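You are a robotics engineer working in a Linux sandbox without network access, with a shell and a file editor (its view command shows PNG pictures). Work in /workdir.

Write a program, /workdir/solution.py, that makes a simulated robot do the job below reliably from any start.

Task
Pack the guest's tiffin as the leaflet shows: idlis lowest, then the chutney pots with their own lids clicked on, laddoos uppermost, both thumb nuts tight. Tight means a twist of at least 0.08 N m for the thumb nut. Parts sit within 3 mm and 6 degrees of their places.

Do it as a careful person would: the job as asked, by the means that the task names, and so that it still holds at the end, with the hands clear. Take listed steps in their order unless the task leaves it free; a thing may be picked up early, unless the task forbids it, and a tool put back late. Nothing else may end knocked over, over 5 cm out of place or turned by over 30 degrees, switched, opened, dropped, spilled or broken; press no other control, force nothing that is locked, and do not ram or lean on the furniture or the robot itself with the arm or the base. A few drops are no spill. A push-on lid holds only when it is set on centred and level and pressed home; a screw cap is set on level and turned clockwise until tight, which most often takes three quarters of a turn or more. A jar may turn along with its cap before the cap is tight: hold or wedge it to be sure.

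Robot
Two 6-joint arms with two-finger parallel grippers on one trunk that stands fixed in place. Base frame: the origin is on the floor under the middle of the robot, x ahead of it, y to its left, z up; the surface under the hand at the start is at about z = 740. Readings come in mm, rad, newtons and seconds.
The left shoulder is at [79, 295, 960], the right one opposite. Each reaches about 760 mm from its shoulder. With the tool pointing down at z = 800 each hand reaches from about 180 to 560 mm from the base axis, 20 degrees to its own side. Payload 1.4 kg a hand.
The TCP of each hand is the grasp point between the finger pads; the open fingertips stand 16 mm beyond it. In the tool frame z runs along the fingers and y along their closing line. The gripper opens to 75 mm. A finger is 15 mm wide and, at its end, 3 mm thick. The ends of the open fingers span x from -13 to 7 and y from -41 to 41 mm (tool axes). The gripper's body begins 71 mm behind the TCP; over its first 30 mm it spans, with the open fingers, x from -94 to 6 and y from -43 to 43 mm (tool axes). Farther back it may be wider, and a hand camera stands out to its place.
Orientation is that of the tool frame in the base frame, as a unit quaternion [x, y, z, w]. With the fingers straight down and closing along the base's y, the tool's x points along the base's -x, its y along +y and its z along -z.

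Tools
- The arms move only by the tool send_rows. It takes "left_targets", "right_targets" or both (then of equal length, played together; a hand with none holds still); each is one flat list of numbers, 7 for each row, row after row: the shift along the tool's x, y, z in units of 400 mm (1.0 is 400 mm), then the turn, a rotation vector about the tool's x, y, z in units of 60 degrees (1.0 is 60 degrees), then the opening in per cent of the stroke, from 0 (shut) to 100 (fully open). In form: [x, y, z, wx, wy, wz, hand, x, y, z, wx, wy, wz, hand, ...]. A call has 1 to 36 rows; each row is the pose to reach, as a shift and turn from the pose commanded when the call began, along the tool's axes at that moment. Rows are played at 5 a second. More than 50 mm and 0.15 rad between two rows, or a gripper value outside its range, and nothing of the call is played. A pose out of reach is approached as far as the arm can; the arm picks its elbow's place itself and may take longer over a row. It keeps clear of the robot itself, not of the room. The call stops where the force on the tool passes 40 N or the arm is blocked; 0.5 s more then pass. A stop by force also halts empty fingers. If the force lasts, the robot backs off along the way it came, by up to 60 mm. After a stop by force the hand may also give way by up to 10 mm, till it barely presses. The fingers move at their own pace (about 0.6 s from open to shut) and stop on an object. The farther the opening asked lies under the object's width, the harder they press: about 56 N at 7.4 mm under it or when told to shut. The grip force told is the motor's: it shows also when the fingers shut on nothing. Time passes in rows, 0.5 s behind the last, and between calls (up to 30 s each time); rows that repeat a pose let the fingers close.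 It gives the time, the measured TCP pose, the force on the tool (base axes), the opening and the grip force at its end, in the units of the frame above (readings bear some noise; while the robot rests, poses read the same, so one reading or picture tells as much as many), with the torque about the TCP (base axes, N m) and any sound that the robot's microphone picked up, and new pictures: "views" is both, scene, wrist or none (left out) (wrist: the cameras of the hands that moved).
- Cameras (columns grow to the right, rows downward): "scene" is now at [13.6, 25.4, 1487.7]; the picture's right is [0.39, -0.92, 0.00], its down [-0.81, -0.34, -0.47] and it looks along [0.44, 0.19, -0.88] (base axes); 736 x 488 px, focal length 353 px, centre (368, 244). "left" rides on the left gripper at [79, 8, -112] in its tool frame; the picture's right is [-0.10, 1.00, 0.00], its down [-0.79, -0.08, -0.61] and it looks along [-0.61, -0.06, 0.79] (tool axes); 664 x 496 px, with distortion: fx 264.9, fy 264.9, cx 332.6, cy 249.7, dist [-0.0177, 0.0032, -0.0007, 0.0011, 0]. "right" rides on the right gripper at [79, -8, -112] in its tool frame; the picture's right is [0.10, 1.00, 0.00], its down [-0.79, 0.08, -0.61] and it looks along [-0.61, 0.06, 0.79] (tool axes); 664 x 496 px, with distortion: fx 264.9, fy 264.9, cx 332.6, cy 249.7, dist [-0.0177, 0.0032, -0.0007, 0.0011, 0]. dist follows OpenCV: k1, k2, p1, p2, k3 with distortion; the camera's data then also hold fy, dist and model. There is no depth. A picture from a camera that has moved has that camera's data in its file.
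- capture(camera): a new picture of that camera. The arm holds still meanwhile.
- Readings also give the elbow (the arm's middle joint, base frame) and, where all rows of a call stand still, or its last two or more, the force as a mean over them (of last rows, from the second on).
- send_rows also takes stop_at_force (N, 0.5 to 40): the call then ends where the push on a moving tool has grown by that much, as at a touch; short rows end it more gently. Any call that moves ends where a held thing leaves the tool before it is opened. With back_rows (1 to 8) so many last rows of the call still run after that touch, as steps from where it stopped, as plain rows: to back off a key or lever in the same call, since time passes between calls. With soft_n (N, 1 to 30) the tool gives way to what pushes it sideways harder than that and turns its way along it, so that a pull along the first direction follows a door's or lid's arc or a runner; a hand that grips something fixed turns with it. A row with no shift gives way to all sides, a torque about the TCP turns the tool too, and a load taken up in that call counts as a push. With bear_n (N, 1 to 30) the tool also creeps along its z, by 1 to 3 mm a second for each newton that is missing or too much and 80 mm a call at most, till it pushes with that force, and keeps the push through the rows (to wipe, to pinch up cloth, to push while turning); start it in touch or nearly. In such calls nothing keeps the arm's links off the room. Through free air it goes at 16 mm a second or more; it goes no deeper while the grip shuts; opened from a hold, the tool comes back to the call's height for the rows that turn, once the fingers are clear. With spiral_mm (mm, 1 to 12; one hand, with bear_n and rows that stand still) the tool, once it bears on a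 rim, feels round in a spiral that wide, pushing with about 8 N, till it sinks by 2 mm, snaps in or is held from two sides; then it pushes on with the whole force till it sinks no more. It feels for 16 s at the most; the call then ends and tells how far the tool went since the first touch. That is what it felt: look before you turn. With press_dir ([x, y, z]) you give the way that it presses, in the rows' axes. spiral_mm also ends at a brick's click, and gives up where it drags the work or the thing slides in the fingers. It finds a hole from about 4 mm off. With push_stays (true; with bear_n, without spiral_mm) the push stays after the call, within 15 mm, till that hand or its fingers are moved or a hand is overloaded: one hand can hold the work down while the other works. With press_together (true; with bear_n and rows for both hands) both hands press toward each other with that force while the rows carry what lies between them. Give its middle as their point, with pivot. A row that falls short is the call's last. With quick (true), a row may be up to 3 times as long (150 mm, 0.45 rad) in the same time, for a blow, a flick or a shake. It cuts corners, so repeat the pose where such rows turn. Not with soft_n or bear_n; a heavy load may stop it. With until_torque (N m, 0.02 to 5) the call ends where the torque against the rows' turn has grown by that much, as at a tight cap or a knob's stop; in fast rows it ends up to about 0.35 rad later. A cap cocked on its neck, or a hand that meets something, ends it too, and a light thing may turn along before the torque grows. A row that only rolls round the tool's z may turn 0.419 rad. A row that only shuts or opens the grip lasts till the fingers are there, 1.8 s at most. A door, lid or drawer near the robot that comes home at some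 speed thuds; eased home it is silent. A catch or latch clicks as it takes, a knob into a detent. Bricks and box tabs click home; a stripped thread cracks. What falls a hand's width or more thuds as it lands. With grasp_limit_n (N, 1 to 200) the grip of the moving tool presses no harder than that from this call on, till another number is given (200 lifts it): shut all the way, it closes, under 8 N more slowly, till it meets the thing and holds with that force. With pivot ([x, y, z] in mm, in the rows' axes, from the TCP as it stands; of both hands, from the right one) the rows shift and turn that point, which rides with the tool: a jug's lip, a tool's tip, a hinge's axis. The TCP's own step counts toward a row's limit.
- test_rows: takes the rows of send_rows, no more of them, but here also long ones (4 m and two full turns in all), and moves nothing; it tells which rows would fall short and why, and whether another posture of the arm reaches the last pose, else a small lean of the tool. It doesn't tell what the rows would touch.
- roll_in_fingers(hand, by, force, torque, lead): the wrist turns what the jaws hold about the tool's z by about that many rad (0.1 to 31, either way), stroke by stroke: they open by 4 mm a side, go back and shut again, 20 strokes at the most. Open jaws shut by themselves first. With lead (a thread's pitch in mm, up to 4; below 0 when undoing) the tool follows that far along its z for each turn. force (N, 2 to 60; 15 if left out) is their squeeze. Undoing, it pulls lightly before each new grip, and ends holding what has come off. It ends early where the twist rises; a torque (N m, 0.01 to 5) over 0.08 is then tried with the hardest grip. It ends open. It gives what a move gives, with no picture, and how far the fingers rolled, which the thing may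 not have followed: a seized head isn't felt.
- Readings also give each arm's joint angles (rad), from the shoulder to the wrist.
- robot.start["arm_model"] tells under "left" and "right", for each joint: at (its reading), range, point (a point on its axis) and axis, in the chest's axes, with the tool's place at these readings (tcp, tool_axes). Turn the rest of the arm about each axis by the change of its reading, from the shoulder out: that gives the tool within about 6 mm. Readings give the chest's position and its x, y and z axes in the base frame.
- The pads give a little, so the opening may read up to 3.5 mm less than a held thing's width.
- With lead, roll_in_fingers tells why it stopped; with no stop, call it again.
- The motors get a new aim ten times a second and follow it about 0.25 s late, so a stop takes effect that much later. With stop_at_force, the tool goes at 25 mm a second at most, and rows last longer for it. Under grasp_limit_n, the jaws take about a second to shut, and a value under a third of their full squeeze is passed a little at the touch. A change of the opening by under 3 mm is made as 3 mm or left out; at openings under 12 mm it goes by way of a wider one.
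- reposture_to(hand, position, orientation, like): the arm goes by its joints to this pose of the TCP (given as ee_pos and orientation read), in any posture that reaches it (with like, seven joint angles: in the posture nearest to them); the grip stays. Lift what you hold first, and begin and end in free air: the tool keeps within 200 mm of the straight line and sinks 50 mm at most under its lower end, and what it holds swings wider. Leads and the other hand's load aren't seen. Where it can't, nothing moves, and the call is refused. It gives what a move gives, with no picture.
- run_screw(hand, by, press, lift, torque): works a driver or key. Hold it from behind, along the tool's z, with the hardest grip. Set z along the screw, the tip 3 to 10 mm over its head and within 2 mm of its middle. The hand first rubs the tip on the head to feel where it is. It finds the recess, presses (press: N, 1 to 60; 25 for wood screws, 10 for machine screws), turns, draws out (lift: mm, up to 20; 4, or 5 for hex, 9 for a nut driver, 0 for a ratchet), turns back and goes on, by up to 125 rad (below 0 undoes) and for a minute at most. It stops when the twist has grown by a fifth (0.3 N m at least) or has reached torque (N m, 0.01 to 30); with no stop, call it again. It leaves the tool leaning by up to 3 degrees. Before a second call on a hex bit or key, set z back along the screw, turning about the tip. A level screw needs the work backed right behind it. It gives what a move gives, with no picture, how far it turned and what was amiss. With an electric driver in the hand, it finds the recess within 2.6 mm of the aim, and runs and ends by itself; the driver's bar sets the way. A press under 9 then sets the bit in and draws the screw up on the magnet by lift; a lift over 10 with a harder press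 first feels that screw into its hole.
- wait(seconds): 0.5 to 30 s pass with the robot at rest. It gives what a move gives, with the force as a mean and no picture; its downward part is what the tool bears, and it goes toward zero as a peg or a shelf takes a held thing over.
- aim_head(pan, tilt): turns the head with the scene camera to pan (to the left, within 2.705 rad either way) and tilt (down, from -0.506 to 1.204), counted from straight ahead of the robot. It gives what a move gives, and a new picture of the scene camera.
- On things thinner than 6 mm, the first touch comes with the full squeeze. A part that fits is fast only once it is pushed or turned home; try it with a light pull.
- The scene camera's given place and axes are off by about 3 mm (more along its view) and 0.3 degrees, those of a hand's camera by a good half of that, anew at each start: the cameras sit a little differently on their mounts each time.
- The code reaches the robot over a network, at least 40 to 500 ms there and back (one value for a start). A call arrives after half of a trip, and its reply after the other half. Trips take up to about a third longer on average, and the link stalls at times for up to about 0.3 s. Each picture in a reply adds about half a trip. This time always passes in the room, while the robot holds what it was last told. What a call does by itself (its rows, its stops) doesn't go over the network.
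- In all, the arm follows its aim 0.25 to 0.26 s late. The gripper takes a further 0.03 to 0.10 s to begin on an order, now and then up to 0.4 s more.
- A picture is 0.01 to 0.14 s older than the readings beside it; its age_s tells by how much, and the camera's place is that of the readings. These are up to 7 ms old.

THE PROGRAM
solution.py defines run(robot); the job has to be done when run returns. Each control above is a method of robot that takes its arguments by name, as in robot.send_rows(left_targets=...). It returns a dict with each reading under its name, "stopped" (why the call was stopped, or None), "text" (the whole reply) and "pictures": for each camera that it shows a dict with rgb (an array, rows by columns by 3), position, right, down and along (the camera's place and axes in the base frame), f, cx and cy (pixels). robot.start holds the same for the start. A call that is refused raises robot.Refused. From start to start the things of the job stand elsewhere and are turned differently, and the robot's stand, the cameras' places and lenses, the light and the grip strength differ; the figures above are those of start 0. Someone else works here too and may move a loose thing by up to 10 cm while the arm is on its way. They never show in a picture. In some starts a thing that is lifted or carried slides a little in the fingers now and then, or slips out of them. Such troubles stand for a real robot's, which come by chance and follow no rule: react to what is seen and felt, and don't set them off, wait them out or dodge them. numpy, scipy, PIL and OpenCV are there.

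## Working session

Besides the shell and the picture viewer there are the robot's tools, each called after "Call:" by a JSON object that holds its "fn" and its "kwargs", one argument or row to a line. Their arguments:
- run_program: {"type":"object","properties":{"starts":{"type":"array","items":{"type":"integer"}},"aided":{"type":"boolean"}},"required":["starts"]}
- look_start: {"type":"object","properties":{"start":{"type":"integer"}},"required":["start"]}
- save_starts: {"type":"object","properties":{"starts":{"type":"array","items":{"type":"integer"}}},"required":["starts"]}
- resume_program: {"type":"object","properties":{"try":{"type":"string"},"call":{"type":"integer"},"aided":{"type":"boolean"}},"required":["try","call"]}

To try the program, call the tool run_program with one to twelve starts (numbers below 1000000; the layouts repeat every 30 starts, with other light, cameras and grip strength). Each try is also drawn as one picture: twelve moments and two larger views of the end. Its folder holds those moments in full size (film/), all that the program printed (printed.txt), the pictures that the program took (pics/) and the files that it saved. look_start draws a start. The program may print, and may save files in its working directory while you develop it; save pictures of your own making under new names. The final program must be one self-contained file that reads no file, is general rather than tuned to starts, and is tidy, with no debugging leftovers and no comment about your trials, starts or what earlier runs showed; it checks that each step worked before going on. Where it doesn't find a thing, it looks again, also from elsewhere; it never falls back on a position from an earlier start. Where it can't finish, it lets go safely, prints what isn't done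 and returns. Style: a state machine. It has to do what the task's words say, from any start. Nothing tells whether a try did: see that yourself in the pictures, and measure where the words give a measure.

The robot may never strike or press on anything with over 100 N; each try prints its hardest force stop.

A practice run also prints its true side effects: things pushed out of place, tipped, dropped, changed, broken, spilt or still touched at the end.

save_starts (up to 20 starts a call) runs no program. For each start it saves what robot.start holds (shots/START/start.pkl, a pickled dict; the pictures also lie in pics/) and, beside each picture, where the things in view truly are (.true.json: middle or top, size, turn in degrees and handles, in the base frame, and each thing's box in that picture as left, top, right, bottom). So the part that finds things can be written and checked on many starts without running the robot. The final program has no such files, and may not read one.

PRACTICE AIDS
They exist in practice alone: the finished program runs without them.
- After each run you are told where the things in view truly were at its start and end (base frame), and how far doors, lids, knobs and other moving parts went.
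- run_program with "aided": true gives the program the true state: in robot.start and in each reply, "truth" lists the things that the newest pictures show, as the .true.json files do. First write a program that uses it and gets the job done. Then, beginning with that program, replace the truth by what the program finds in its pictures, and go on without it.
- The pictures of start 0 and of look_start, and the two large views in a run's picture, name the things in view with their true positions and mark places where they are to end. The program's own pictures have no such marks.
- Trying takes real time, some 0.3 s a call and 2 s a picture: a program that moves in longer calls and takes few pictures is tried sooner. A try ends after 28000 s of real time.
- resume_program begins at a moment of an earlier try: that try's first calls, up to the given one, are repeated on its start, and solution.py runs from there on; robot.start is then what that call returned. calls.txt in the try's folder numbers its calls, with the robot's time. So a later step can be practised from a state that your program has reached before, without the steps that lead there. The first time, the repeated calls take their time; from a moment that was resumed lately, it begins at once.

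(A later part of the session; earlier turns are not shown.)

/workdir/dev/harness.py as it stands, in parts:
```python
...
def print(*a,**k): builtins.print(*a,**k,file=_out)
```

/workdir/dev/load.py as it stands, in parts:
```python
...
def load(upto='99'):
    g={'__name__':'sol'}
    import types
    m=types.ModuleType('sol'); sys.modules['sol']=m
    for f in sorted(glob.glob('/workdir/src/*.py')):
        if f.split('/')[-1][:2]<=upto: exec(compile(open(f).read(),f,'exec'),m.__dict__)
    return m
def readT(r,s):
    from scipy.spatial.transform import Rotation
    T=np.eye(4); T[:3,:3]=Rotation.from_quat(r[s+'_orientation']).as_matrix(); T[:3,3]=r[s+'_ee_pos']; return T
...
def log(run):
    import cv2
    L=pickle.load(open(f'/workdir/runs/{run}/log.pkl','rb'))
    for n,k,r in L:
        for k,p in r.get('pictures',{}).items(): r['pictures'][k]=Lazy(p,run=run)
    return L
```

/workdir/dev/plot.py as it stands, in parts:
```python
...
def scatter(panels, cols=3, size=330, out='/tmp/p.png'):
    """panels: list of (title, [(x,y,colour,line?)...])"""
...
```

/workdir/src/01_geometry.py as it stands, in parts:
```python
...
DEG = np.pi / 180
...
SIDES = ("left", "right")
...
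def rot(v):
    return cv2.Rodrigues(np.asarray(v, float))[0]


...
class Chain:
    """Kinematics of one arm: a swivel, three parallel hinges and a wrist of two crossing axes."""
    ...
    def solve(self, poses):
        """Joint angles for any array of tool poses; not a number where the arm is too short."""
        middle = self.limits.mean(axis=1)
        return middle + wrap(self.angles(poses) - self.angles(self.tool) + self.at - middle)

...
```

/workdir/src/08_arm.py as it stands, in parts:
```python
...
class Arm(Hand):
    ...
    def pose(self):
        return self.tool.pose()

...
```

```bash
cd /workdir; cat dev/harness.py dev/hooks.py dev/x6.py dev/x4.py dev/mk.sh dev/sm.sh dev/st.py dev/relook.py dev/tr.py dev/mo.py dev/sub.py
```

```text
# ---- dev harness: logging, overlays, saved states
import pickle, copyreg, glob, os, time, traceback
np.set_printoptions(precision=2, suppress=True, linewidth=170)
NAMES={'tiffin frame':FRAME,'tiffin tin':TIN,'tiffin lid':LID,'tiffin handle':HANDLE,'small idli':IDLI,'laddoo':LADDOO,'thumb nut':NUT,'green chutney pot':POTS[0],'red chutney pot':POTS[1],'green pot lid':CAPS[0],'red pot lid':CAPS[1]}
os.makedirs('raw',exist_ok=True)
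def keep(rgb,name): cv2.imwrite(name,np.asarray(rgb)); return name
class Logged:
    def __init__(self, robot):
        self._r=robot; self.start=robot.start; self.Refused=robot.Refused; self.log=[('start',{},robot.start)]; self.n=0; self.truth=robot.start.get('truth',[])
    def __getattr__(self, name):
        f=getattr(self._r,name)
        def call(**kw):
            self.n+=1
            r=f(**kw); self.log.append((name,kw,dict(r,pictures={k:dict(p,rgb=keep(p['rgb'],'raw/%04d_%s.png'%(self.n,k))) for k,p in r.get('pictures',{}).items()})))
            if r.get('pictures') and 'truth' in r: self.truth=r['truth']
            if r.get('stopped'): print('   #%d STOP'%self.n,r['stopped'])
            for line in r['text'].split('\n'):
                if 'sound' in line or 'heard' in line or 'out of reach' in line: print('   #%d'%self.n,line)
            return r
        return call
    def save(self):
        for n,k,r in self.log:
            for p in r.get('pictures',{}).values():
                if isinstance(p['rgb'],np.ndarray): p['rgb']=cv2.imencode('.png',p['rgb'])[1].tobytes()
        pickle.dump(self.log,open('log.pkl','wb'))
def overlay(p,cam,things,name,found={},scale=2):
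    im=cv2.resize(np.clip(p.rgb*130/np.percentile(p.rgb,70),0,255).astype(np.uint8),None,fx=scale,fy=scale,interpolation=cv2.INTER_CUBIC)
    for t in things:
        Z=t.seen_from(cam)[0]
        if Z[2,3]<40: continue
        P,uv,n=contour(p,t.kind,Z); uv=uv[p.shows(uv)]
        if t.kind is FRAME: uv=np.vstack([uv,p.project(carry(Z,both_ends(arc(ROD_X,ROD_TOP,2.2,spacing=1.5))[:,:3]))])
        for a in uv: cv2.circle(im,tuple(((a+.5)*scale*16).astype(int)-8),10,(255,255,0) if t in found else (255,0,0),-1,cv2.LINE_AA,4)
    cv2.imwrite(name,im[:,:,::-1],[cv2.IMWRITE_JPEG_QUALITY,90])
def show(T):
    return '%s yaw %.1f tilt %.1f'%(np.round(T[:3,3],1),yaw_of(T)/DEG,tilt_of(T)/DEG)
class _P(pickle.Pickler):
    def persistent_id(self,o):
        if isinstance(o,Kind): return ('kind',o.name)
        if isinstance(o,Logged): return ('robot',)
        if isinstance(o,type) and globals().get(o.__name__) is o and o.__module__==World.__module__: return ('class',o.__name__)
def save_state(robot,state,tag):
    with open('state_%04d_%s.pkl'%(robot.n,tag),'wb') as f: _P(f).dump(state)
def load_state(robot,path):
    class U(pickle.Unpickler):
        def persistent_load(self,k):
            return robot if k[0]=='robot' else globals()[k[1]] if k[0]=='class' else {q.name:q for q in KINDS}[k[1]]
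    robot.n=int(os.path.basename(path).split('_')[1])
    return U(open(path,'rb')).load()

import builtins
_out=open('out.txt','w',buffering=1)
def print(*a,**k): builtins.print(*a,**k,file=_out)
# ---- dev hooks: overlays on each look, truth comparisons, saved states
DEV=dict(robot=None,job=None,tag=''); T0=time.time()
def layout(robot):
    f=[t for t in robot.start.get('truth',[]) if t['name']=='tiffin frame']
    return {(457,213):0,(467,232):2,(468,173):7,(491,67):21,(460,140):14,(474,154):20,(534,-5):28}.get(tuple(round(v) for v in f[0]['centre'][:2])) if f else None
def skip(job,*kinds):
    job.steps[:]=[s for s in job.steps if s.kind not in kinds]
_follow=World.follow
LOOKS={}
def follow(self,picture,camera,*a,**k):
    import io
    room,self.room=self.room,None; b=io.BytesIO(); _P(b).dump((self,camera,picture.white,DEV.get('width'))); self.room=room; open('raw/%04d.look'%DEV['robot'].n,'wb').write(b.getvalue())
    f=_follow(self,picture,camera,*a,**k); DEV['last']=(picture,camera,f); return f
World.follow=follow
def cmp(th):
    c=carry(th.pose(),[0,0,th.kind.height/2]); T=[t for t in DEV['robot'].truth if NAMES.get(t['name']) is th.kind]
    if not T: return ''
    t=min(T,key=lambda t:norm(c-t['centre']))
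    return '' if norm(c-t['centre'])>30 else ' | truth %s yaw %d tilt %d z %s'%(np.array(t['centre']),t['yaw'],t['tilt'],t['foot_top_z'])
_look=Arm.look
def look(self,*a,**k):
    before=self.load.local if self.load else None; DEV['width']=self.width
    f=_look(self,*a,**k); p,cam,_=DEV['last']; n=self.robot.n
    overlay(p,cam,self.world.things,'o_%04d_%s.jpg'%(n,DEV['tag']),f)
    job=DEV['job']; th=self.load or (job.move.thing if job.move else None); o=''
    if th:
        o=' %s %s %s'%(th.kind.name,'%.2f/%.2f'%(f[th].support,f[th].seen) if th in f else 'UNSEEN',show(th.pose()))+cmp(th)
        if self.load: t=twist_between(before,th.local); o+=' inhand '+str(np.r_[t[:3]/DEG,t[3:]].round(1))
    d=[t.kind.name for t in self.world.things if t.doubted and t.loose]
    print('  #%d look %d%s'%(n,len(f),o),*(['doubted',d] if d else []))
    return f
Arm.look=look
_settle=Arm.settle
def settle(self,goal,marks,*a,**k):
    m=self.miss(goal,marks); n=self.robot.n; r=_settle(self,goal,marks,*a,**k); print('    settle %.1f -> %.1f (%d)'%(m,r,self.robot.n-n)); return r
Arm.settle=settle
_sf=Arm.set_fingers
def set_fingers(self,opening,*a,**k):
    r=_sf(self,opening,*a,**k); print('    #%d fingers %.1f -> %.1f  F %.1f'%(self.robot.n,opening,self.width,r[self.side+'_grip_force'])); return r
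Arm.set_fingers=set_fingers
_errors=Step.errors
def errors(self):
    print('   RESULT',self.kind.name,show(self.thing.local),'off',twist_between(self.place,self.thing.local)[3:].round(1)); return _errors(self)
Step.errors=errors
def dev_run(robot,job,state,stop=lambda job,name:False):
    DEV.update(robot=robot,job=job)
    try:
        while state is not None:
            name=state.__name__; st=job.step; k=job.steps.index(st) if st else 99; DEV['tag']='%d%s'%(k,name); t0=time.process_time()
            if name in ('choose',): save_state(robot,job,DEV['tag'])
            if stop(job,name): break
            print('#%d == %s step %d %s'%(robot.n,name,k,st and st.kind.name))
            state=job.attempt(state)
            if name=='choose' and job.move and state in (job.fetch,job.drag): m=job.move; print('   plan',m.arm.side,m.thing.kind.name,show(m.thing.pose()),'pitch %.0f'%(pitch_of(m.grasp)/DEG),'to',show(m.spot if m.spot is not None else job.step.target()),'%.1fs'%(time.process_time()-t0))
    except Exception:
        print(traceback.format_exc())
    finally:
        robot.save(); print('END clock',robot.log[-1][2].get('clock'),'cpu %.0f'%time.process_time(),'real %.0f'%(time.time()-T0))
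def resume(robot,path):
    robot=Logged(robot); job=load_state(robot,path)
    return robot,job
def run(robot):
    robot=Logged(robot); job=Job(robot); dev_run(robot,job,job.survey)
MAXREC=2
def run(robot):
    robot=Logged(robot); job=Job(robot); count=[0]
    def stop(job,name):
        count[0]+=name=='recover'
        return count[0]>MAXREC or (name=='search' and job.step.setbacks>2)
    dev_run(robot,job,job.survey,stop)
def find_state(robot):
    clock=robot.start['clock']; tcp=np.array(robot.start['left_ee_pos']); best=[]
    for run,call in RESUME:
        r=pickle.load(open(f'/workdir/runs/{run}/log.pkl','rb'))
        try: first=int(open(f'/workdir/runs/{run}/first.txt').read())
        except OSError: first=0
        r=r[call-first][2]; best.append((abs(r['clock']-clock)/3+norm(tcp-r['left_ee_pos'])+norm(np.array(robot.start['right_ee_pos'])-r['right_ee_pos']),run,call))
    _,run,call=min(best); open('first.txt','w').write(str(call))
    return resume(robot,glob.glob(f'/workdir/runs/{run}/state_{call:04d}*')[0])
RESUME=[('021_start7',25),('021_start0',25)]
def run(robot):
    robot,job=find_state(robot); DEV.update(robot=robot,job=job)
    try:
        for arm in job.arms:
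            job.use(arm); sw=(-25 if arm.side=='left' else 25)*DEG
            def at(r): return pose(tool_axes(sw,10*DEG),arm.chain.base*[1,1,0]+r*heading(sw)+1000*UP)
            rs=np.arange(300,600,0.5); b=arm.chain.solve(np.array([at(r) for r in rs]))[:,2]-0.24
            def P(bend): return at(rs[np.nanargmin(abs(b-bend))])
            arm.go(P(1.3)); arm.look()
            def visit(bend,rows,pics):
                s=arm.command; arm.play([blend(s,P(bend),(k+1)/rows) for k in range(rows)],views='wrist')
                for k in range(pics): arm.play([arm.command],views='wrist')
                print(robot.n,arm.side,bend)
            visit(1.3,2,1)
            for bend in (1.1,0.9,0.75,0.6,0.5,0.4,0.3,0.2): visit(bend,3,2)
            visit(0.9,3,4); visit(0.3,3,4); visit(0.9,20,2); visit(0.3,20,2); visit(0.6,3,3); visit(1.3,3,3)
    except Exception: print(traceback.format_exc())
    robot.save()
#!/bin/bash
# mk.sh extra...: solution.py = src modules + harness + hooks + extra
cd /workdir; cat src/*.py dev/harness.py dev/hooks.py "$@" > solution.py; python3 -m py_compile solution.py
#!/bin/bash
# compact summary of runs
for r in "$@"; do echo "--- $r"; grep -E "==|Setback|RESULT|STOP|plan|END|Error|heard|Not done|out of reach" /workdir/runs/$r/out.txt | awk '
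/== choose/{next} /== (fetch|put_in|check|set_aside)/{n=$1; next}
/   plan/{ $1=""; sub(/ yaw.*pitch/," p"); sub(/ to .*/,""); gsub(/\.[0-9]* /," "); printf "\n%s%s", n, $0; next}
/RESULT/{ sub(/.*tilt/,"t"); printf " -> %s", $0; next}
{printf "\n   %s", $0}' | sed 's/  */ /g'; echo; done
import sys,time,io,pickle,glob; sys.path.insert(0,'/workdir/dev')
from relook import *
def state(run,call): return U(open(glob.glob(f'/workdir/runs/{run}/state_{call:04d}*')[0],'rb')).load()
def show(T): return '%s yaw %.0f tilt %.0f'%(np.round(T[:3,3],1),yaw_of(T)/DEG,tilt_of(T)/DEG)
import sys,time,io,pickle; sys.path.insert(0,'/workdir/dev')
from load import *; import load as LD; sol=LD.load(); from sol import *
NAMES={'tiffin frame':FRAME,'tiffin tin':TIN,'tiffin lid':LID,'tiffin handle':HANDLE,'small idli':IDLI,'laddoo':LADDOO,'thumb nut':NUT,'green chutney pot':POTS[0],'red chutney pot':POTS[1]}
class U(pickle.Unpickler):
    def persistent_load(self,k): return None if k[0]=='robot' else getattr(sol,k[1]) if k[0]=='class' else {q.name:q for q in KINDS}[k[1]]
class Run:
    def __init__(self,run):
        self.run=run; self.L=log(run); self.first=0
        try: self.first=int(open(f'/workdir/runs/{run}/first.txt').read())
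        except OSError: pass
    def get(self,n):
        w,cam,white,width=U(open(f'/workdir/runs/{self.run}/raw/{n:04d}.look','rb')).load(); r=self.L[n-self.first][2]; (side,d),=r['pictures'].items()
        p=Picture(d,white)
        if side!='scene': p.hide_hand(inverse(cam.local),r[side+'_width'])
        return w,cam,p,r
def overlay(p,cam,things,found={},scale=2):
    im=cv2.resize(np.clip(p.rgb*130/np.percentile(p.rgb,70),0,255).astype(np.uint8),None,fx=scale,fy=scale,interpolation=cv2.INTER_CUBIC)
    for t in things:
        Z=t.seen_from(cam)[0]
        if Z[2,3]<40: continue
        P,uv,n=contour(p,t.kind,Z); uv=uv[p.shows(uv)]
        for a in uv: cv2.circle(im,tuple(((a+.5)*scale*16).astype(int)-8),10,(255,255,0) if t in found else (255,0,0),-1,cv2.LINE_AA,4)
    return im
# tr.py RUN a b : readings and forces of calls a..b, with tool pose in the frame's axes from the nearest look
import sys; sys.path.insert(0,'/workdir/dev')
from st import *
import os
def trace(run,a,b):
    R=Run(run); w=None
    for n in range(a-12,b+1):
        name,kw,r=R.L[n-R.first]
        if os.path.exists(f'/workdir/runs/{run}/raw/{n:04d}.look'): w,cam,p,_=R.get(n); w.room=Room()
        if n<a or w is None: continue
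        side='left' if 'left_targets' in kw else 'right'; lk=cam.parent.parent
        lk.read(np.array(r[side+'_joint angles'])[Chain.MOVING],readT(r,side)); T=cam.parent.pose(); F=w.of_kind(FRAME)[0].pose(); L=inverse(F)@T
        class H: pass
        h=H(); h.side=side; h.chain=lk.chain; cl=Clutter(w); sh=Shape(h,r[side+'_width'])
        print(n,side[0],len(kw.get(side+'_targets',[]))//7,'t%.0f'%r['clock'],L[:3,3].round(1),'dir %.0f p %.1f s %.1f'%(np.arctan2(-L[1,0],-L[0,0])/DEG%360,np.arcsin(-L[2,0])/DEG,np.arcsin(L[2,1])/DEG),'F',np.round(r[side+'_ft_force']),'M',np.round(r[side+'_ft_torque'],1),'roll %.0f'%(lk.q[5]/DEG),'w %.1f'%r[side+'_width'],'rod %.1f rest %.1f'%(sh.distances(T,cl.rods).min()-3,cl.gap(carry(T,sh.points),732)),'pic' if r.get('pictures') else '',*(['rodtops',carry(inverse(T)@F,[[-ROD_X,0,ROD_TOP],[ROD_X,0,ROD_TOP]]).round().ravel()] if os.environ.get('RODS') else []))
if __name__=='__main__': trace(sys.argv[1],int(sys.argv[2]),int(sys.argv[3]))
import sys,glob; sys.path.insert(0,'/workdir/dev')
from mont import mont
run=sys.argv[1]; fs=[glob.glob(f'/workdir/runs/{run}/o_{int(n):04d}*.jpg')[0] for n in sys.argv[2:] if n.isdigit()]
kw=dict(cols=2,scale=0.65,crop=(0,0,1328,720))
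for a in sys.argv[2:]:
    if '=' in a: k,v=a.split('='); kw[k]=eval(v)
mont(fs,**kw)
def sub(p,*pairs):
    p='/workdir/'+p; s=open(p).read()
    for a,b in pairs:
        assert s.count(a)==1,(p,a,s.count(a))
        s=s.replace(a,b)
    open(p,'w').write(s)
```

View /workdir/start0/pics/000_scene.png

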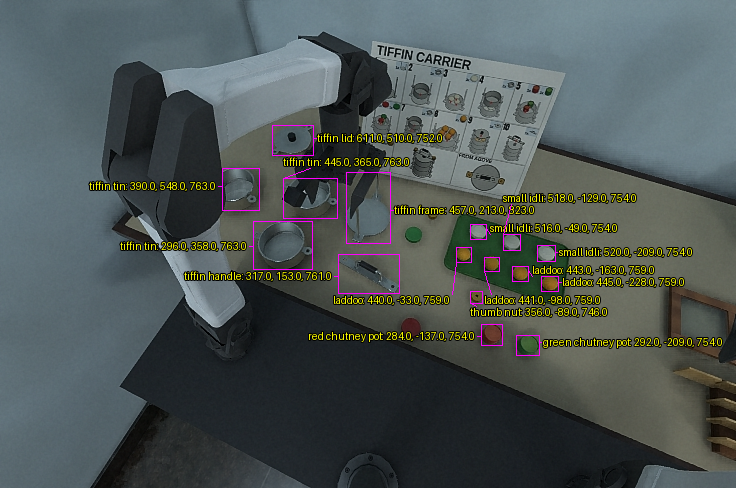

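```bash
cd /workdir; grep END runs/025_*/out.txt; dev/sm.sh 025_start7 025_start0 | cut -c1-170
```

```text
runs/025_start0/out.txt:END clock 961.0 cpu 107 real 1936
runs/025_start19/out.txt:END clock 999.4 cpu 134 real 2126
runs/025_start20/out.txt:END clock 895.1 cpu 104 real 1937
runs/025_start22/out.txt:END clock 870.6 cpu 88 real 1727
runs/025_start7/out.txt:END clock 1334.3 cpu 160 real 2952
--- 025_start7

 #0 == survey step 0 frame
 left thumb nut [442 -58 740.] p 24
#37 left red pot lid [346 -43 740.2] p 32
#60 left handle [321 126 740.2] p 0
#84 left frame [468 174 739.9] p 16
#118 left tin [383 381 740.1] p 16
 Setback: no clear way for the left hand
 #137 == recover step 1 tin
#139 left tin [372 419 740.3] p 16 -> t 0.1 off [ 0.2 -0.9 0.8]
#188 right idli [ 627 -154 743.9] p 32
#208 right idli [ 339 -374 739.9] p 0 -> t 0.3 off [-1.7 -1.8 0.4]
#255 left idli [629 6 744.1] p 45
#275 left idli [385 342 740.1] p 8 -> t 0.3 off [ 1.9 -1.9 -0.7]
 #323 == search step 4 idli
#319 right idli [628 -73 743.8] p 39
#336 right idli [ 429 -420 739.9] p 0 -> t 0.3 off [-0.2 1.5 -1.1]
#392 left tin [387 650 739.7] p 24 -> t 0.2 off [-0. 0. 1.1]
#434 right green pot [ 336 -148 740.2] p 0 -> t 0.2 off [-0.7 -0.5 -0.4]
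#479 right red pot [ 501 -269 740 ] p 0 -> t 0.9 off [-0.3 1.3 0.7]
#521 right green pot lid [ 369 -261 740.3] p 0
 Setback: the green pot lid is not to be seen
 #530 == recover step 8 green pot lid
 #533 == search step 8 green pot lid
#525 right green pot lid [ 425 -280 740 ] p 0
 #558 heard: snap -> t 0.4 off [-0.2 -0.2 -0.9]
#562 left red pot lid [489 76 740 ] p 16
 #602 heard: snap -> t 0.3 off [ 0.2 -0.6 -0.2]
#606 left tin [562 363 739.4] p 16 -> t 0.1 off [-0.2 -0.2 1.1]
#639 right laddoo [ 550 -169 743.8] p 32 -> t 0.5 off [ 0.1 2.2 -1.5]
#680 right laddoo [ 551 -104 743.7] p 16 -> t 0.4 off [-3.1 1.9 0. ]
 Setback: the laddoo does not sit right
 END clock 1334.3 cpu 160 real 2952
--- 025_start0

 #0 == survey step 0 frame
 right handle [316 152 740 ] p 16
#37 left frame [457 214 739.6] p 0
#65 left tin [295 358 740.3] p 16 -> t 0.3 off [ 1.1 -0.2 0.4]
#101 right idli [ 520 -210 744.1] p 0 -> t 1.2 off [-0.7 -2.5 -3. ]
#156 right idli [ 518 -130 743.9] p 16 -> t 0.7 off [-3.1 0.9 -0.7]
 Setback: the idli does not sit right
 #216 == recover step 3 idli
 Setback: neither hand can take the idli
 #219 == recover step 3 idli
#212 left idli [316 33 748 ] p 8 -> t 0.2 off [ 1.4 -2.3 -0.3]
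#276 right idli [516 -49 743.7] p 0 -> t 0.6 off [ 0.8 1.4 -0.2]
#318 left tin [445 365 739.8] p 16 -> t 0.3 off [1. 0.7 0.9]
#365 right green pot [ 290 -210 740 ] p 0 -> t 0.3 off [-0.4 -0.8 -0.6]
#419 left red pot [ 283 -137 740.6] p 0 -> t 0.5 off [-0.4 1.1 0.4]
#474 left green pot lid [451 91 739.7] p 16
 Setback: the green pot lid is not to be seen
 END clock 961.0 cpu 107 real 1936
```

```bash
cd /workdir; sed -n 1,140p runs/025_start0/out.txt | cut -c1-200 | tail -90
```

```text
  #74 look 5 tin 0.85/0.78 [295.3 358.7 740.2] yaw 94.3 tilt 0.0 | truth [296. 358. 763.] yaw -86 tilt 0 z [740.0, 786.0]
    settle 3.1 -> 1.3 (1)
    settle 1.0 -> 0.8 (2)
    #79 fingers 0.0 -> 3.4  F 56.1
  #82 look 3 tin 0.86/0.71 [293.5 353.4 752.7] yaw 100.0 tilt 3.4 | truth [296. 353. 775.] yaw -81 tilt 3 z [749.0, 801.0] inhand [ 1.4  0.5 -6.  -4.8 -1.2 -0.8]
#82 == put_in step 1 tin
  #84 look 12 tin 0.93/0.58 [339.4  48.5 919.7] yaw 74.9 tilt 0.1 | truth [338.  48. 941.] yaw -106 tilt 1 z [918.0, 965.0] inhand [-0.4  0.3  0.1  0.5  0.5 -0.4]
  #86 look 12 tin 0.94/0.60 [340.6  47.4 878.2] yaw 74.8 tilt 0.2 | truth [340.  47. 900.] yaw -106 tilt 1 z [876.0, 924.0] inhand [ 0.1 -0.   0.   0.  -0.1 -0.1]
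    settle 1.8 -> 0.5 (3)
  #90 look 12 tin 0.95/0.59 [339.9  47.8 875.5] yaw 74.8 tilt 0.0 | truth [339.  47. 897.] yaw -106 tilt 1 z [873.0, 921.0] inhand [ 0.   0.  -0.  -0.  -0.   0.1]
  #92 look 11 tin 0.91/0.52 [340.4  47.3 859.1] yaw 74.8 tilt 0.2 | truth [340.  47. 881.] yaw -106 tilt 1 z [857.0, 905.0] inhand [ 0.2  0.  -0.1 -0.1 -0.3  0.3]
  #94 look 10 tin 0.87/0.48 [340.9  46.9 804.6] yaw 74.7 tilt 0.2 | truth [341.  47. 827.] yaw -106 tilt 1 z [803.0, 851.0] inhand [ 0.1 -0.2 -0.  -0.3 -0.1  0.2]
  #96 look 10 tin 0.97/0.50 [341.   47.4 749.7] yaw 74.6 tilt 0.8 | truth [340.  47. 771.] yaw -106 tilt 1 z [747.0, 795.0] inhand [-0.8 -0.2  0.3  0.1  0.8 -1. ]
  #98 look 10 tin 0.94/0.48 [341.5  47.6 746.8] yaw 74.5 tilt 0.7 | truth [340.  47. 768.] yaw -106 tilt 0 z [745.0, 792.0] inhand [-0.2  0.1  0.2  0.2  0.3 -0.5]
    #100 fingers 13.4 -> 13.4  F 0.1
#101 == check step 1 tin
  #102 look 10 tin 0.81/0.61 [340.   46.9 745.5] yaw 74.1 tilt 0.4 | truth [340.  47. 768.] yaw -106 tilt 0 z [745.0, 791.0]
  #105 look 12 tin 0.90/0.78 [340.1  46.9 745.3] yaw 74.1 tilt 0.4 | truth [340.  47. 768.] yaw -106 tilt 0 z [745.0, 791.0]
   RESULT tin [ 1.1 -0.2  5.1] yaw -0.6 tilt 0.3 off [ 1.1 -0.2  0.4]
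#105 == choose step 2 idli
   plan right idli [ 520.1 -210.5  744.1] yaw -0.9 tilt 0.1 pitch 0 to [334.   73.1 748.8] yaw -105.3 tilt 0.1 5.4s
#105 == fetch step 2 idli
    #107 fingers 52.0 -> 52.1  F 0.0
  #109 look 11 idli 1.00/1.00 [ 520.1 -210.5  744.1] yaw -0.7 tilt 0.1 | truth [ 520. -209.  754.] yaw -89 tilt 0 z [744.0, 764.0]
  #111 look 8 idli 1.00/1.00 [ 520.1 -210.4  744.1] yaw -0.4 tilt 0.1 | truth [ 520. -209.  754.] yaw -89 tilt 0 z [744.0, 764.0]
    settle 1.2 -> 1.2 (0)
    settle 0.3 -> 0.3 (0)
    #113 fingers 0.0 -> 37.8  F 5.7
  #116 look 10 idli 1.00/0.60 [ 517.8 -210.3  750.7] yaw -0.5 tilt 1.0 | truth [ 518. -209.  760.] yaw -89 tilt 1 z [750.0, 771.0] inhand [-0.2 -0.9  0.  -0.8  0.1 -0.4]
#116 == put_in step 2 idli
  #118 look 11 idli 0.96/0.58 [336.3  72.5 916.8] yaw -136.2 tilt 6.8 | truth [337.  72. 927.] yaw 136 tilt 9 z [913.0, 940.0] inhand [-0.1 -1.   0.  -0.5  0.1  0.4]
  #120 look 9 idli 0.83/0.60 [333.   75.8 849. ] yaw -136.1 tilt 7.4 | truth [333.  75. 860.] yaw 136 tilt 10 z [846.0, 874.0] inhand [-0.1 -0.7 -0.  -0.3  0.1  0.5]
    settle 3.8 -> 0.5 (3)
  #124 look 9 idli 0.93/0.58 [333.1  73.8 842.4] yaw -135.8 tilt 8.0 | truth [333.  73. 853.] yaw 136 tilt 11 z [839.0, 868.0] inhand [ 0.1 -0.3 -0.  -0.1 -0.   0.1]
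  #126 look 7 idli 0.71/0.58 [334.7  74.6 802.7] yaw -135.8 tilt 7.6 | truth [335.  74. 814.] yaw 136 tilt 11 z [800.0, 828.0] inhand [ 0.2 -0.4 -0.  -0.2 -0.   0.2]
    settle 2.5 -> 1.0 (3)
  #130 look 7 idli 0.71/0.58 [333.5  73.  796.9] yaw -136.0 tilt 7.8 | truth [334.  73. 808.] yaw 136 tilt 11 z [794.0, 823.0] inhand [ 0.1 -0.3 -0.  -0.1 -0.   0.1]
    settle 1.2 -> 1.1 (3)
  #134 look 6 idli 0.75/0.58 [332.6  72.8 797.9] yaw -135.9 tilt 7.9 | truth [333.  72. 809.] yaw 136 tilt 12 z [795.0, 824.0] inhand [ 0.1 -0.2 -0.  -0.1 -0.   0.1]
    settle 1.2 -> 0.8 (3)
  #139 look 6 idli 0.80/0.62 [337.4  73.9 757.8] yaw -135.0 tilt 15.4 | truth [336.  75. 773.] yaw 137 tilt 12 z [758.0, 789.0] inhand [ 3.7  6.6 -0.  -3.2  0.5  3.4] doubted ['red pot']
    settle 4.0 -> 1.7 (3)
  #143 look 5 idli 0.80/0.52 [335.8  71.9 751.7] yaw -135.4 tilt 9.2 | truth [333.  75. 768.] yaw 136 tilt 7 z [755.0, 782.0] inhand [-0.1  0.7  0.  -1.3 -0.1  1.4] doubted ['red pot']
    settle 3.2 -> 0.9 (3)
  #147 look 5 idli 0.74/0.40 [334.6  73.7 755.6] yaw -135.7 tilt 8.3 | truth [331.  77. 772.] yaw 136 tilt 6 z [759.0, 785.0] inhand [-0.1  0.2 -0.   0.2 -0.   0.1] doubted ['red pot']
    settle 1.5 -> 1.1 (3)
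    settle 2.8 -> 0.5 (2)
    #155 fingers 44.0 -> 44.0  F 0.1
#156 == check step 2 idli
  #157 look 6 idli 0.63/0.62 [331.6  76.7 746.1] yaw -110.0 tilt 0.9 | truth [331.  77. 759.] yaw 130 tilt 0 z [749.0, 769.0] doubted ['red pot']
  #160 look 12 idli 0.69/1.00 [331.   75.6 745.7] yaw -110.7 tilt 1.2 | truth [331.  76. 759.] yaw 130 tilt 0 z [749.0, 769.0]
   RESULT idli [-23.3 -15.5   1. ] yaw -0.0 tilt 1.2 off [-0.7 -2.5 -3. ]
#160 == choose step 3 idli
   plan right idli [ 518.2 -130.2  743.9] yaw -1.2 tilt 0.1 pitch 16 to [317.1  31.8 748.6] yaw -110.7 tilt 0.2 5.2s
#160 == fetch step 3 idli
    #161 fingers 52.0 -> 51.8  F 0.1
  #163 look 10 idli 1.00/1.00 [ 518.3 -130.2  743.9] yaw -1.0 tilt 0.1 | truth [ 518. -129.  754.] yaw -89 tilt 0 z [744.0, 764.0]
  #165 look 8 idli 1.00/1.00 [ 518.3 -130.3  743.9] yaw -1.0 tilt 0.1 | truth [ 518. -129.  754.] yaw -89 tilt 0 z [744.0, 764.0]
    settle 2.6 -> 1.3 (1)
    settle 1.2 -> 1.3 (5)
    #173 fingers 0.0 -> 37.8  F 5.6
  #176 look 8 idli 0.83/0.60 [ 516.2 -129.6  754.1] yaw -0.9 tilt 0.4 | truth [ 517. -128.  764.] yaw -88 tilt 0 z [754.0, 774.0] inhand [-0.2 -0.6  0.  -0.5  0.2 -0.7]
#176 == put_in step 3 idli
  #178 look 11 idli 0.80/0.62 [319.5  33.  915.7] yaw 14.2 tilt 4.8 | truth [321.  34. 926.] yaw -73 tilt 5 z [913.0, 938.0] inhand [ 0.6  0.8  0.  -0.  -0.2  0.4]
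  #180 look 10 idli 0.93/0.62 [316.   32.1 850.5] yaw 14.4 tilt 3.1 | truth [317.  33. 860.] yaw -73 tilt 3 z [849.0, 872.0] inhand [-0.1 -0.2  0.  -0.   0.1 -0.1]
    settle 4.1 -> 1.0 (3)
  #184 look 9 idli 0.83/0.62 [315.7  31.8 841.6] yaw 14.2 tilt 3.7 | truth [317.  33. 851.] yaw -73 tilt 4 z [840.0, 863.0] inhand [-0.1 -0.1  0.  -0.   0.1 -0. ]
    settle 1.2 -> 0.7 (2)
  #187 look 10 idli 0.83/0.62 [317.3  31.3 843. ] yaw 14.1 tilt 4.1 | truth [318.  33. 853.] yaw -73 tilt 4 z [841.0, 864.0] inhand [-0.1  0.2  0.   0.2 -0.  -0.2]
  #189 look 8 idli UNSEEN [317.7  31.8 803. ] yaw 14.0 tilt 3.7 | truth [319.  33. 813.] yaw -73 tilt 3 z [801.0, 824.0] inhand [ 0.  0.  0. -0.  0.  0.]
    settle 2.4 -> 0.6 (2)
  #192 look 8 idli UNSEEN [317.2  31.3 798.9] yaw 14.0 tilt 3.8 | truth [318.  32. 809.] yaw -73 tilt 4 z [797.0, 820.0] inhand [ 0.  0.  0.  0. -0.  0.]
  #194 look 9 idli 0.71/0.29 [318.4  33.2 757.1] yaw 14.0 tilt 3.7 | truth [319.  34. 767.] yaw -73 tilt 4 z [755.0, 778.0] inhand [-0.   0.   0.  -0.1 -0.  -0.3]
    settle 2.7 -> 1.4 (3)
  #198 look 7 idli UNSEEN [318.   31.8 753.9] yaw 13.9 tilt 3.4 | truth [319.  33. 763.] yaw -73 tilt 3 z [752.0, 775.0] inhand [-0.  0.  0.  0. -0.  0.]
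    settle 1.8 -> 0.6 (3)
  #202 look 7 idli UNSEEN [317.4  31.2 754.8] yaw 13.9 tilt 3.4 | truth [318.  32. 764.] yaw -73 tilt 3 z [753.0, 776.0] inhand [-0.  0.  0. -0. -0.  0.]
    settle 1.3 -> 0.7 (3)
    settle 2.8 -> 3.8 (3)
    #211 fingers 44.0 -> 44.0  F 0.1
#212 == check step 3 idli
  #213 look 10 idli 0.75/0.42 [311.5  33.2 748.9] yaw -111.3 tilt 0.1 | truth [317.  34. 759.] yaw -71 tilt 0 z [749.0, 769.0]
  #216 look 13 idli 0.94/1.00 [316.1  33.5 748.3] yaw -110.8 tilt 0.4 | truth [317.  34. 759.] yaw -71 tilt 0 z [749.0, 769.0]
   RESULT idli [ 19.4 -12.1   3.3] yaw -0.0 tilt 0.7 off [-3.1  0.9 -0.7]
Setback: the idli does not sit right
#216 == recover step 3 idli
    #217 fingers 44.0 -> 44.0  F 0.0
  #219 look 15 idli 0.85/1.00 [316.1  33.6 748. ] yaw -110.8 tilt 0.6 | truth [317.  34. 759.] yaw -71 tilt 0 z [749.0, 769.0]
#219 == choose step 3 idli
Setback: neither hand can take the idli
```

```bash
cd /workdir; cat dev/lagfit.py dev/load.py dev/plot.py; python3 - <<'E'
import pickle,numpy as np
s=pickle.load(open('shots/0/start.pkl','rb'))
print(s['arm_model']['left'])
E
```

```text
import sys; sys.path.insert(0,'/workdir/dev')
from load import *; import load as LD; sol=LD.load('01'); from sol import *
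def lags(run):
    L=log(run); C={s:Chain(L[0][2],s) for s in SIDES}; cmd={s:C[s].tool for s in SIDES}; out={}
    for i,(n,k,r) in enumerate(L):
        for s in SIDES:
            if s+'_targets' in k:
                v=np.array(k[s+'_targets'][-7:]); cmd[s]=cmd[s]@pose(rot(v[3:6]*60*DEG),v[:3]*400)
                if r['stopped']: cmd[s]=readT(r,s)
                out[i]=(s,cmd[s],readT(r,s),C[s].solve(cmd[s])-C[s].solve(readT(r,s)))
    return out
if __name__=='__main__':
    o=lags(sys.argv[1])
    for i in range(int(sys.argv[2]),int(sys.argv[3])):
        if i in o: s,c,r,dq=o[i]; print(i,s,(dq*1000).round(1),(c[:3,3]-r[:3,3]).round(1),r[:3,3].round())
import glob,pickle,sys
import numpy as np
np.set_printoptions(precision=2,suppress=True,linewidth=170)
def load(upto='99'):
    g={'__name__':'sol'}
    import types
    m=types.ModuleType('sol'); sys.modules['sol']=m
    for f in sorted(glob.glob('/workdir/src/*.py')):
        if f.split('/')[-1][:2]<=upto: exec(compile(open(f).read(),f,'exec'),m.__dict__)
    return m
def readT(r,s):
    from scipy.spatial.transform import Rotation
    T=np.eye(4); T[:3,:3]=Rotation.from_quat(r[s+'_orientation']).as_matrix(); T[:3,3]=r[s+'_ee_pos']; return T
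class Lazy(dict):
    def __getitem__(self,k):
        import cv2
        v=dict.__getitem__(self,k)
        if k!='rgb' or isinstance(v,np.ndarray): return v
        return cv2.imdecode(np.frombuffer(v,np.uint8),1) if isinstance(v,bytes) else cv2.imread('/workdir/runs/%s/%s'%(self['run'],v))
def log(run):
    import cv2
    L=pickle.load(open(f'/workdir/runs/{run}/log.pkl','rb'))
    for n,k,r in L:
        for k,p in r.get('pictures',{}).items(): r['pictures'][k]=Lazy(p,run=run)
    return L
import numpy as np, cv2
def scatter(panels, cols=3, size=330, out='/tmp/p.png'):
    """panels: list of (title, [(x,y,colour,line?)...])"""
    rows=(len(panels)+cols-1)//cols
    W=np.full((rows*size,cols*size*4//3,3),255,np.uint8); w=size*4//3
    C=[(200,0,0),(0,0,220),(0,150,0),(0,140,220),(160,0,160),(0,0,0)]
    for i,(t,series) in enumerate(panels):
        X=np.concatenate([np.ravel(s[0]) for s in series]);Y=np.concatenate([np.ravel(s[1]) for s in series])
        x0,x1,y0,y1=X.min(),X.max()+1e-9,Y.min(),Y.max()+1e-9
        ox,oy=(i%cols)*w,(i//cols)*size
        f=lambda x,y:(int(ox+15+(x-x0)/(x1-x0)*(w-30)),int(oy+size-15-(y-y0)/(y1-y0)*(size-50)))
        cv2.rectangle(W,(ox,oy),(ox+w-1,oy+size-1),(0,0,0))
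        if x0<0<x1: cv2.line(W,f(0,y0),f(0,y1),(190,190,190))
        if y0<0<y1: cv2.line(W,f(x0,0),f(x1,0),(190,190,190))
        for k,s in enumerate(series):
            P=[f(x,y) for x,y in zip(np.ravel(s[0]),np.ravel(s[1]))]
            for p in P: cv2.circle(W,p,2,C[k%6],-1)
            if len(s)>2: 
                for a,b in zip(P[:-1],P[1:]): cv2.line(W,a,b,C[k%6])
        cv2.putText(W,t,(ox+5,oy+13),0,.45,(0,0,0)); cv2.putText(W,f'x {x0:.3g}..{x1:.3g}  y {y0:.3g}..{y1:.3g}',(ox+5,oy+28),0,.45,(0,0,0))
    cv2.imwrite(out,W)
{'at': [0.23422, 0.16895, 0.0, 1.70763, 1.25821, 1.56539, 0.23579], 'range': [[-2.58309, 3.01942], [-1.53589, 2.05949], [0.0, 0.0], [0.03491, 3.05433], [-1.53589, 1.53589], [0.03491, 3.10669], [-2.05949, 2.05949]], 'point': [[60.0, 300.0, -40.9], [79.4, 295.3, 0.0], [79.4, 295.3, 0.0], [122.6, 285.0, 260.2], [367.5, 226.6, 243.7], [406.4, 217.3, 170.0], [368.2, 226.3, 134.4]], 'axis': [[0.0, 0.0, -1.0], [0.2321, 0.9727, 0.0], [0.0, 0.0, 0.0], [0.2321, 0.9727, 0.0], [0.2321, 0.9727, 0.0], [0.9727, -0.2321, 0.0068], [-0.0054, 0.0069, 1.0]], 'slides': [False, False, False, False, False, False, False], 'tcp': [324.9, 225.3, 3.2], 'tool_axes': [[-1.0, -0.0015, -0.0054], [-0.0015, 1.0, -0.0069], [0.0054, -0.0069, -1.0]]}
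```

```bash
cd /workdir; cat > dev/lag2.py <<'E'
import sys; sys.path.insert(0,'/workdir/dev')
from load import *; import load as LD; sol=LD.load('01'); from sol import *
from plot import scatter
def series(run):
    L=log(run); C={s:Chain(L[0][2],s) for s in SIDES}; cmd={s:C[s].tool for s in SIDES}; out={s:[] for s in SIDES}
    for i,(n,k,r) in enumerate(L):
        for s in SIDES:
            if s+'_targets' in k:
                V=np.array(k[s+'_targets']).reshape(-1,7); P=np.array([cmd[s]@pose(rot(v[3:6]*60*DEG),v[:3]*400) for v in V]); cmd[s]=P[-1]
                if r['stopped']: cmd[s]=readT(r,s)
                out[s].append(dict(n=i,rows=C[s].solve(P),q=C[s].solve(readT(r,s)),grip=r[s+'_grip_force'],T=readT(r,s),F=np.array(r[s+'_ft_force']),P=P,stopped=bool(r['stopped'])))
    return C,out
if __name__=='__main__':
    run,s=sys.argv[1:3]; C,o=series(run); S=o[s]; panels=[]
    for j in range(6):
        x=[];y=[];g=[]
        for a,b in zip(S,S[1:]):
            if np.isnan(b['rows']).any() or np.isnan(a['q']).any() or np.isnan(b['q']).any() or b['T'][2,3]>1100: continue
            x.append(np.clip(b['q'][j]-a['q'][j],-.04,.04)); y.append(np.clip(b['rows'][-1][j]-b['q'][j],-.04,.04)); g.append(b['grip']>30)
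        x,y,g=map(np.array,(x,y,g)); panels.append(('j%d lag vs move'%j,[(x[~g]*1e3,y[~g]*1e3),(x[g]*1e3,y[g]*1e3)]))
    scatter(panels)
E
python3 dev/lag2.py 025_start7 right
```

```text
(no output)
```

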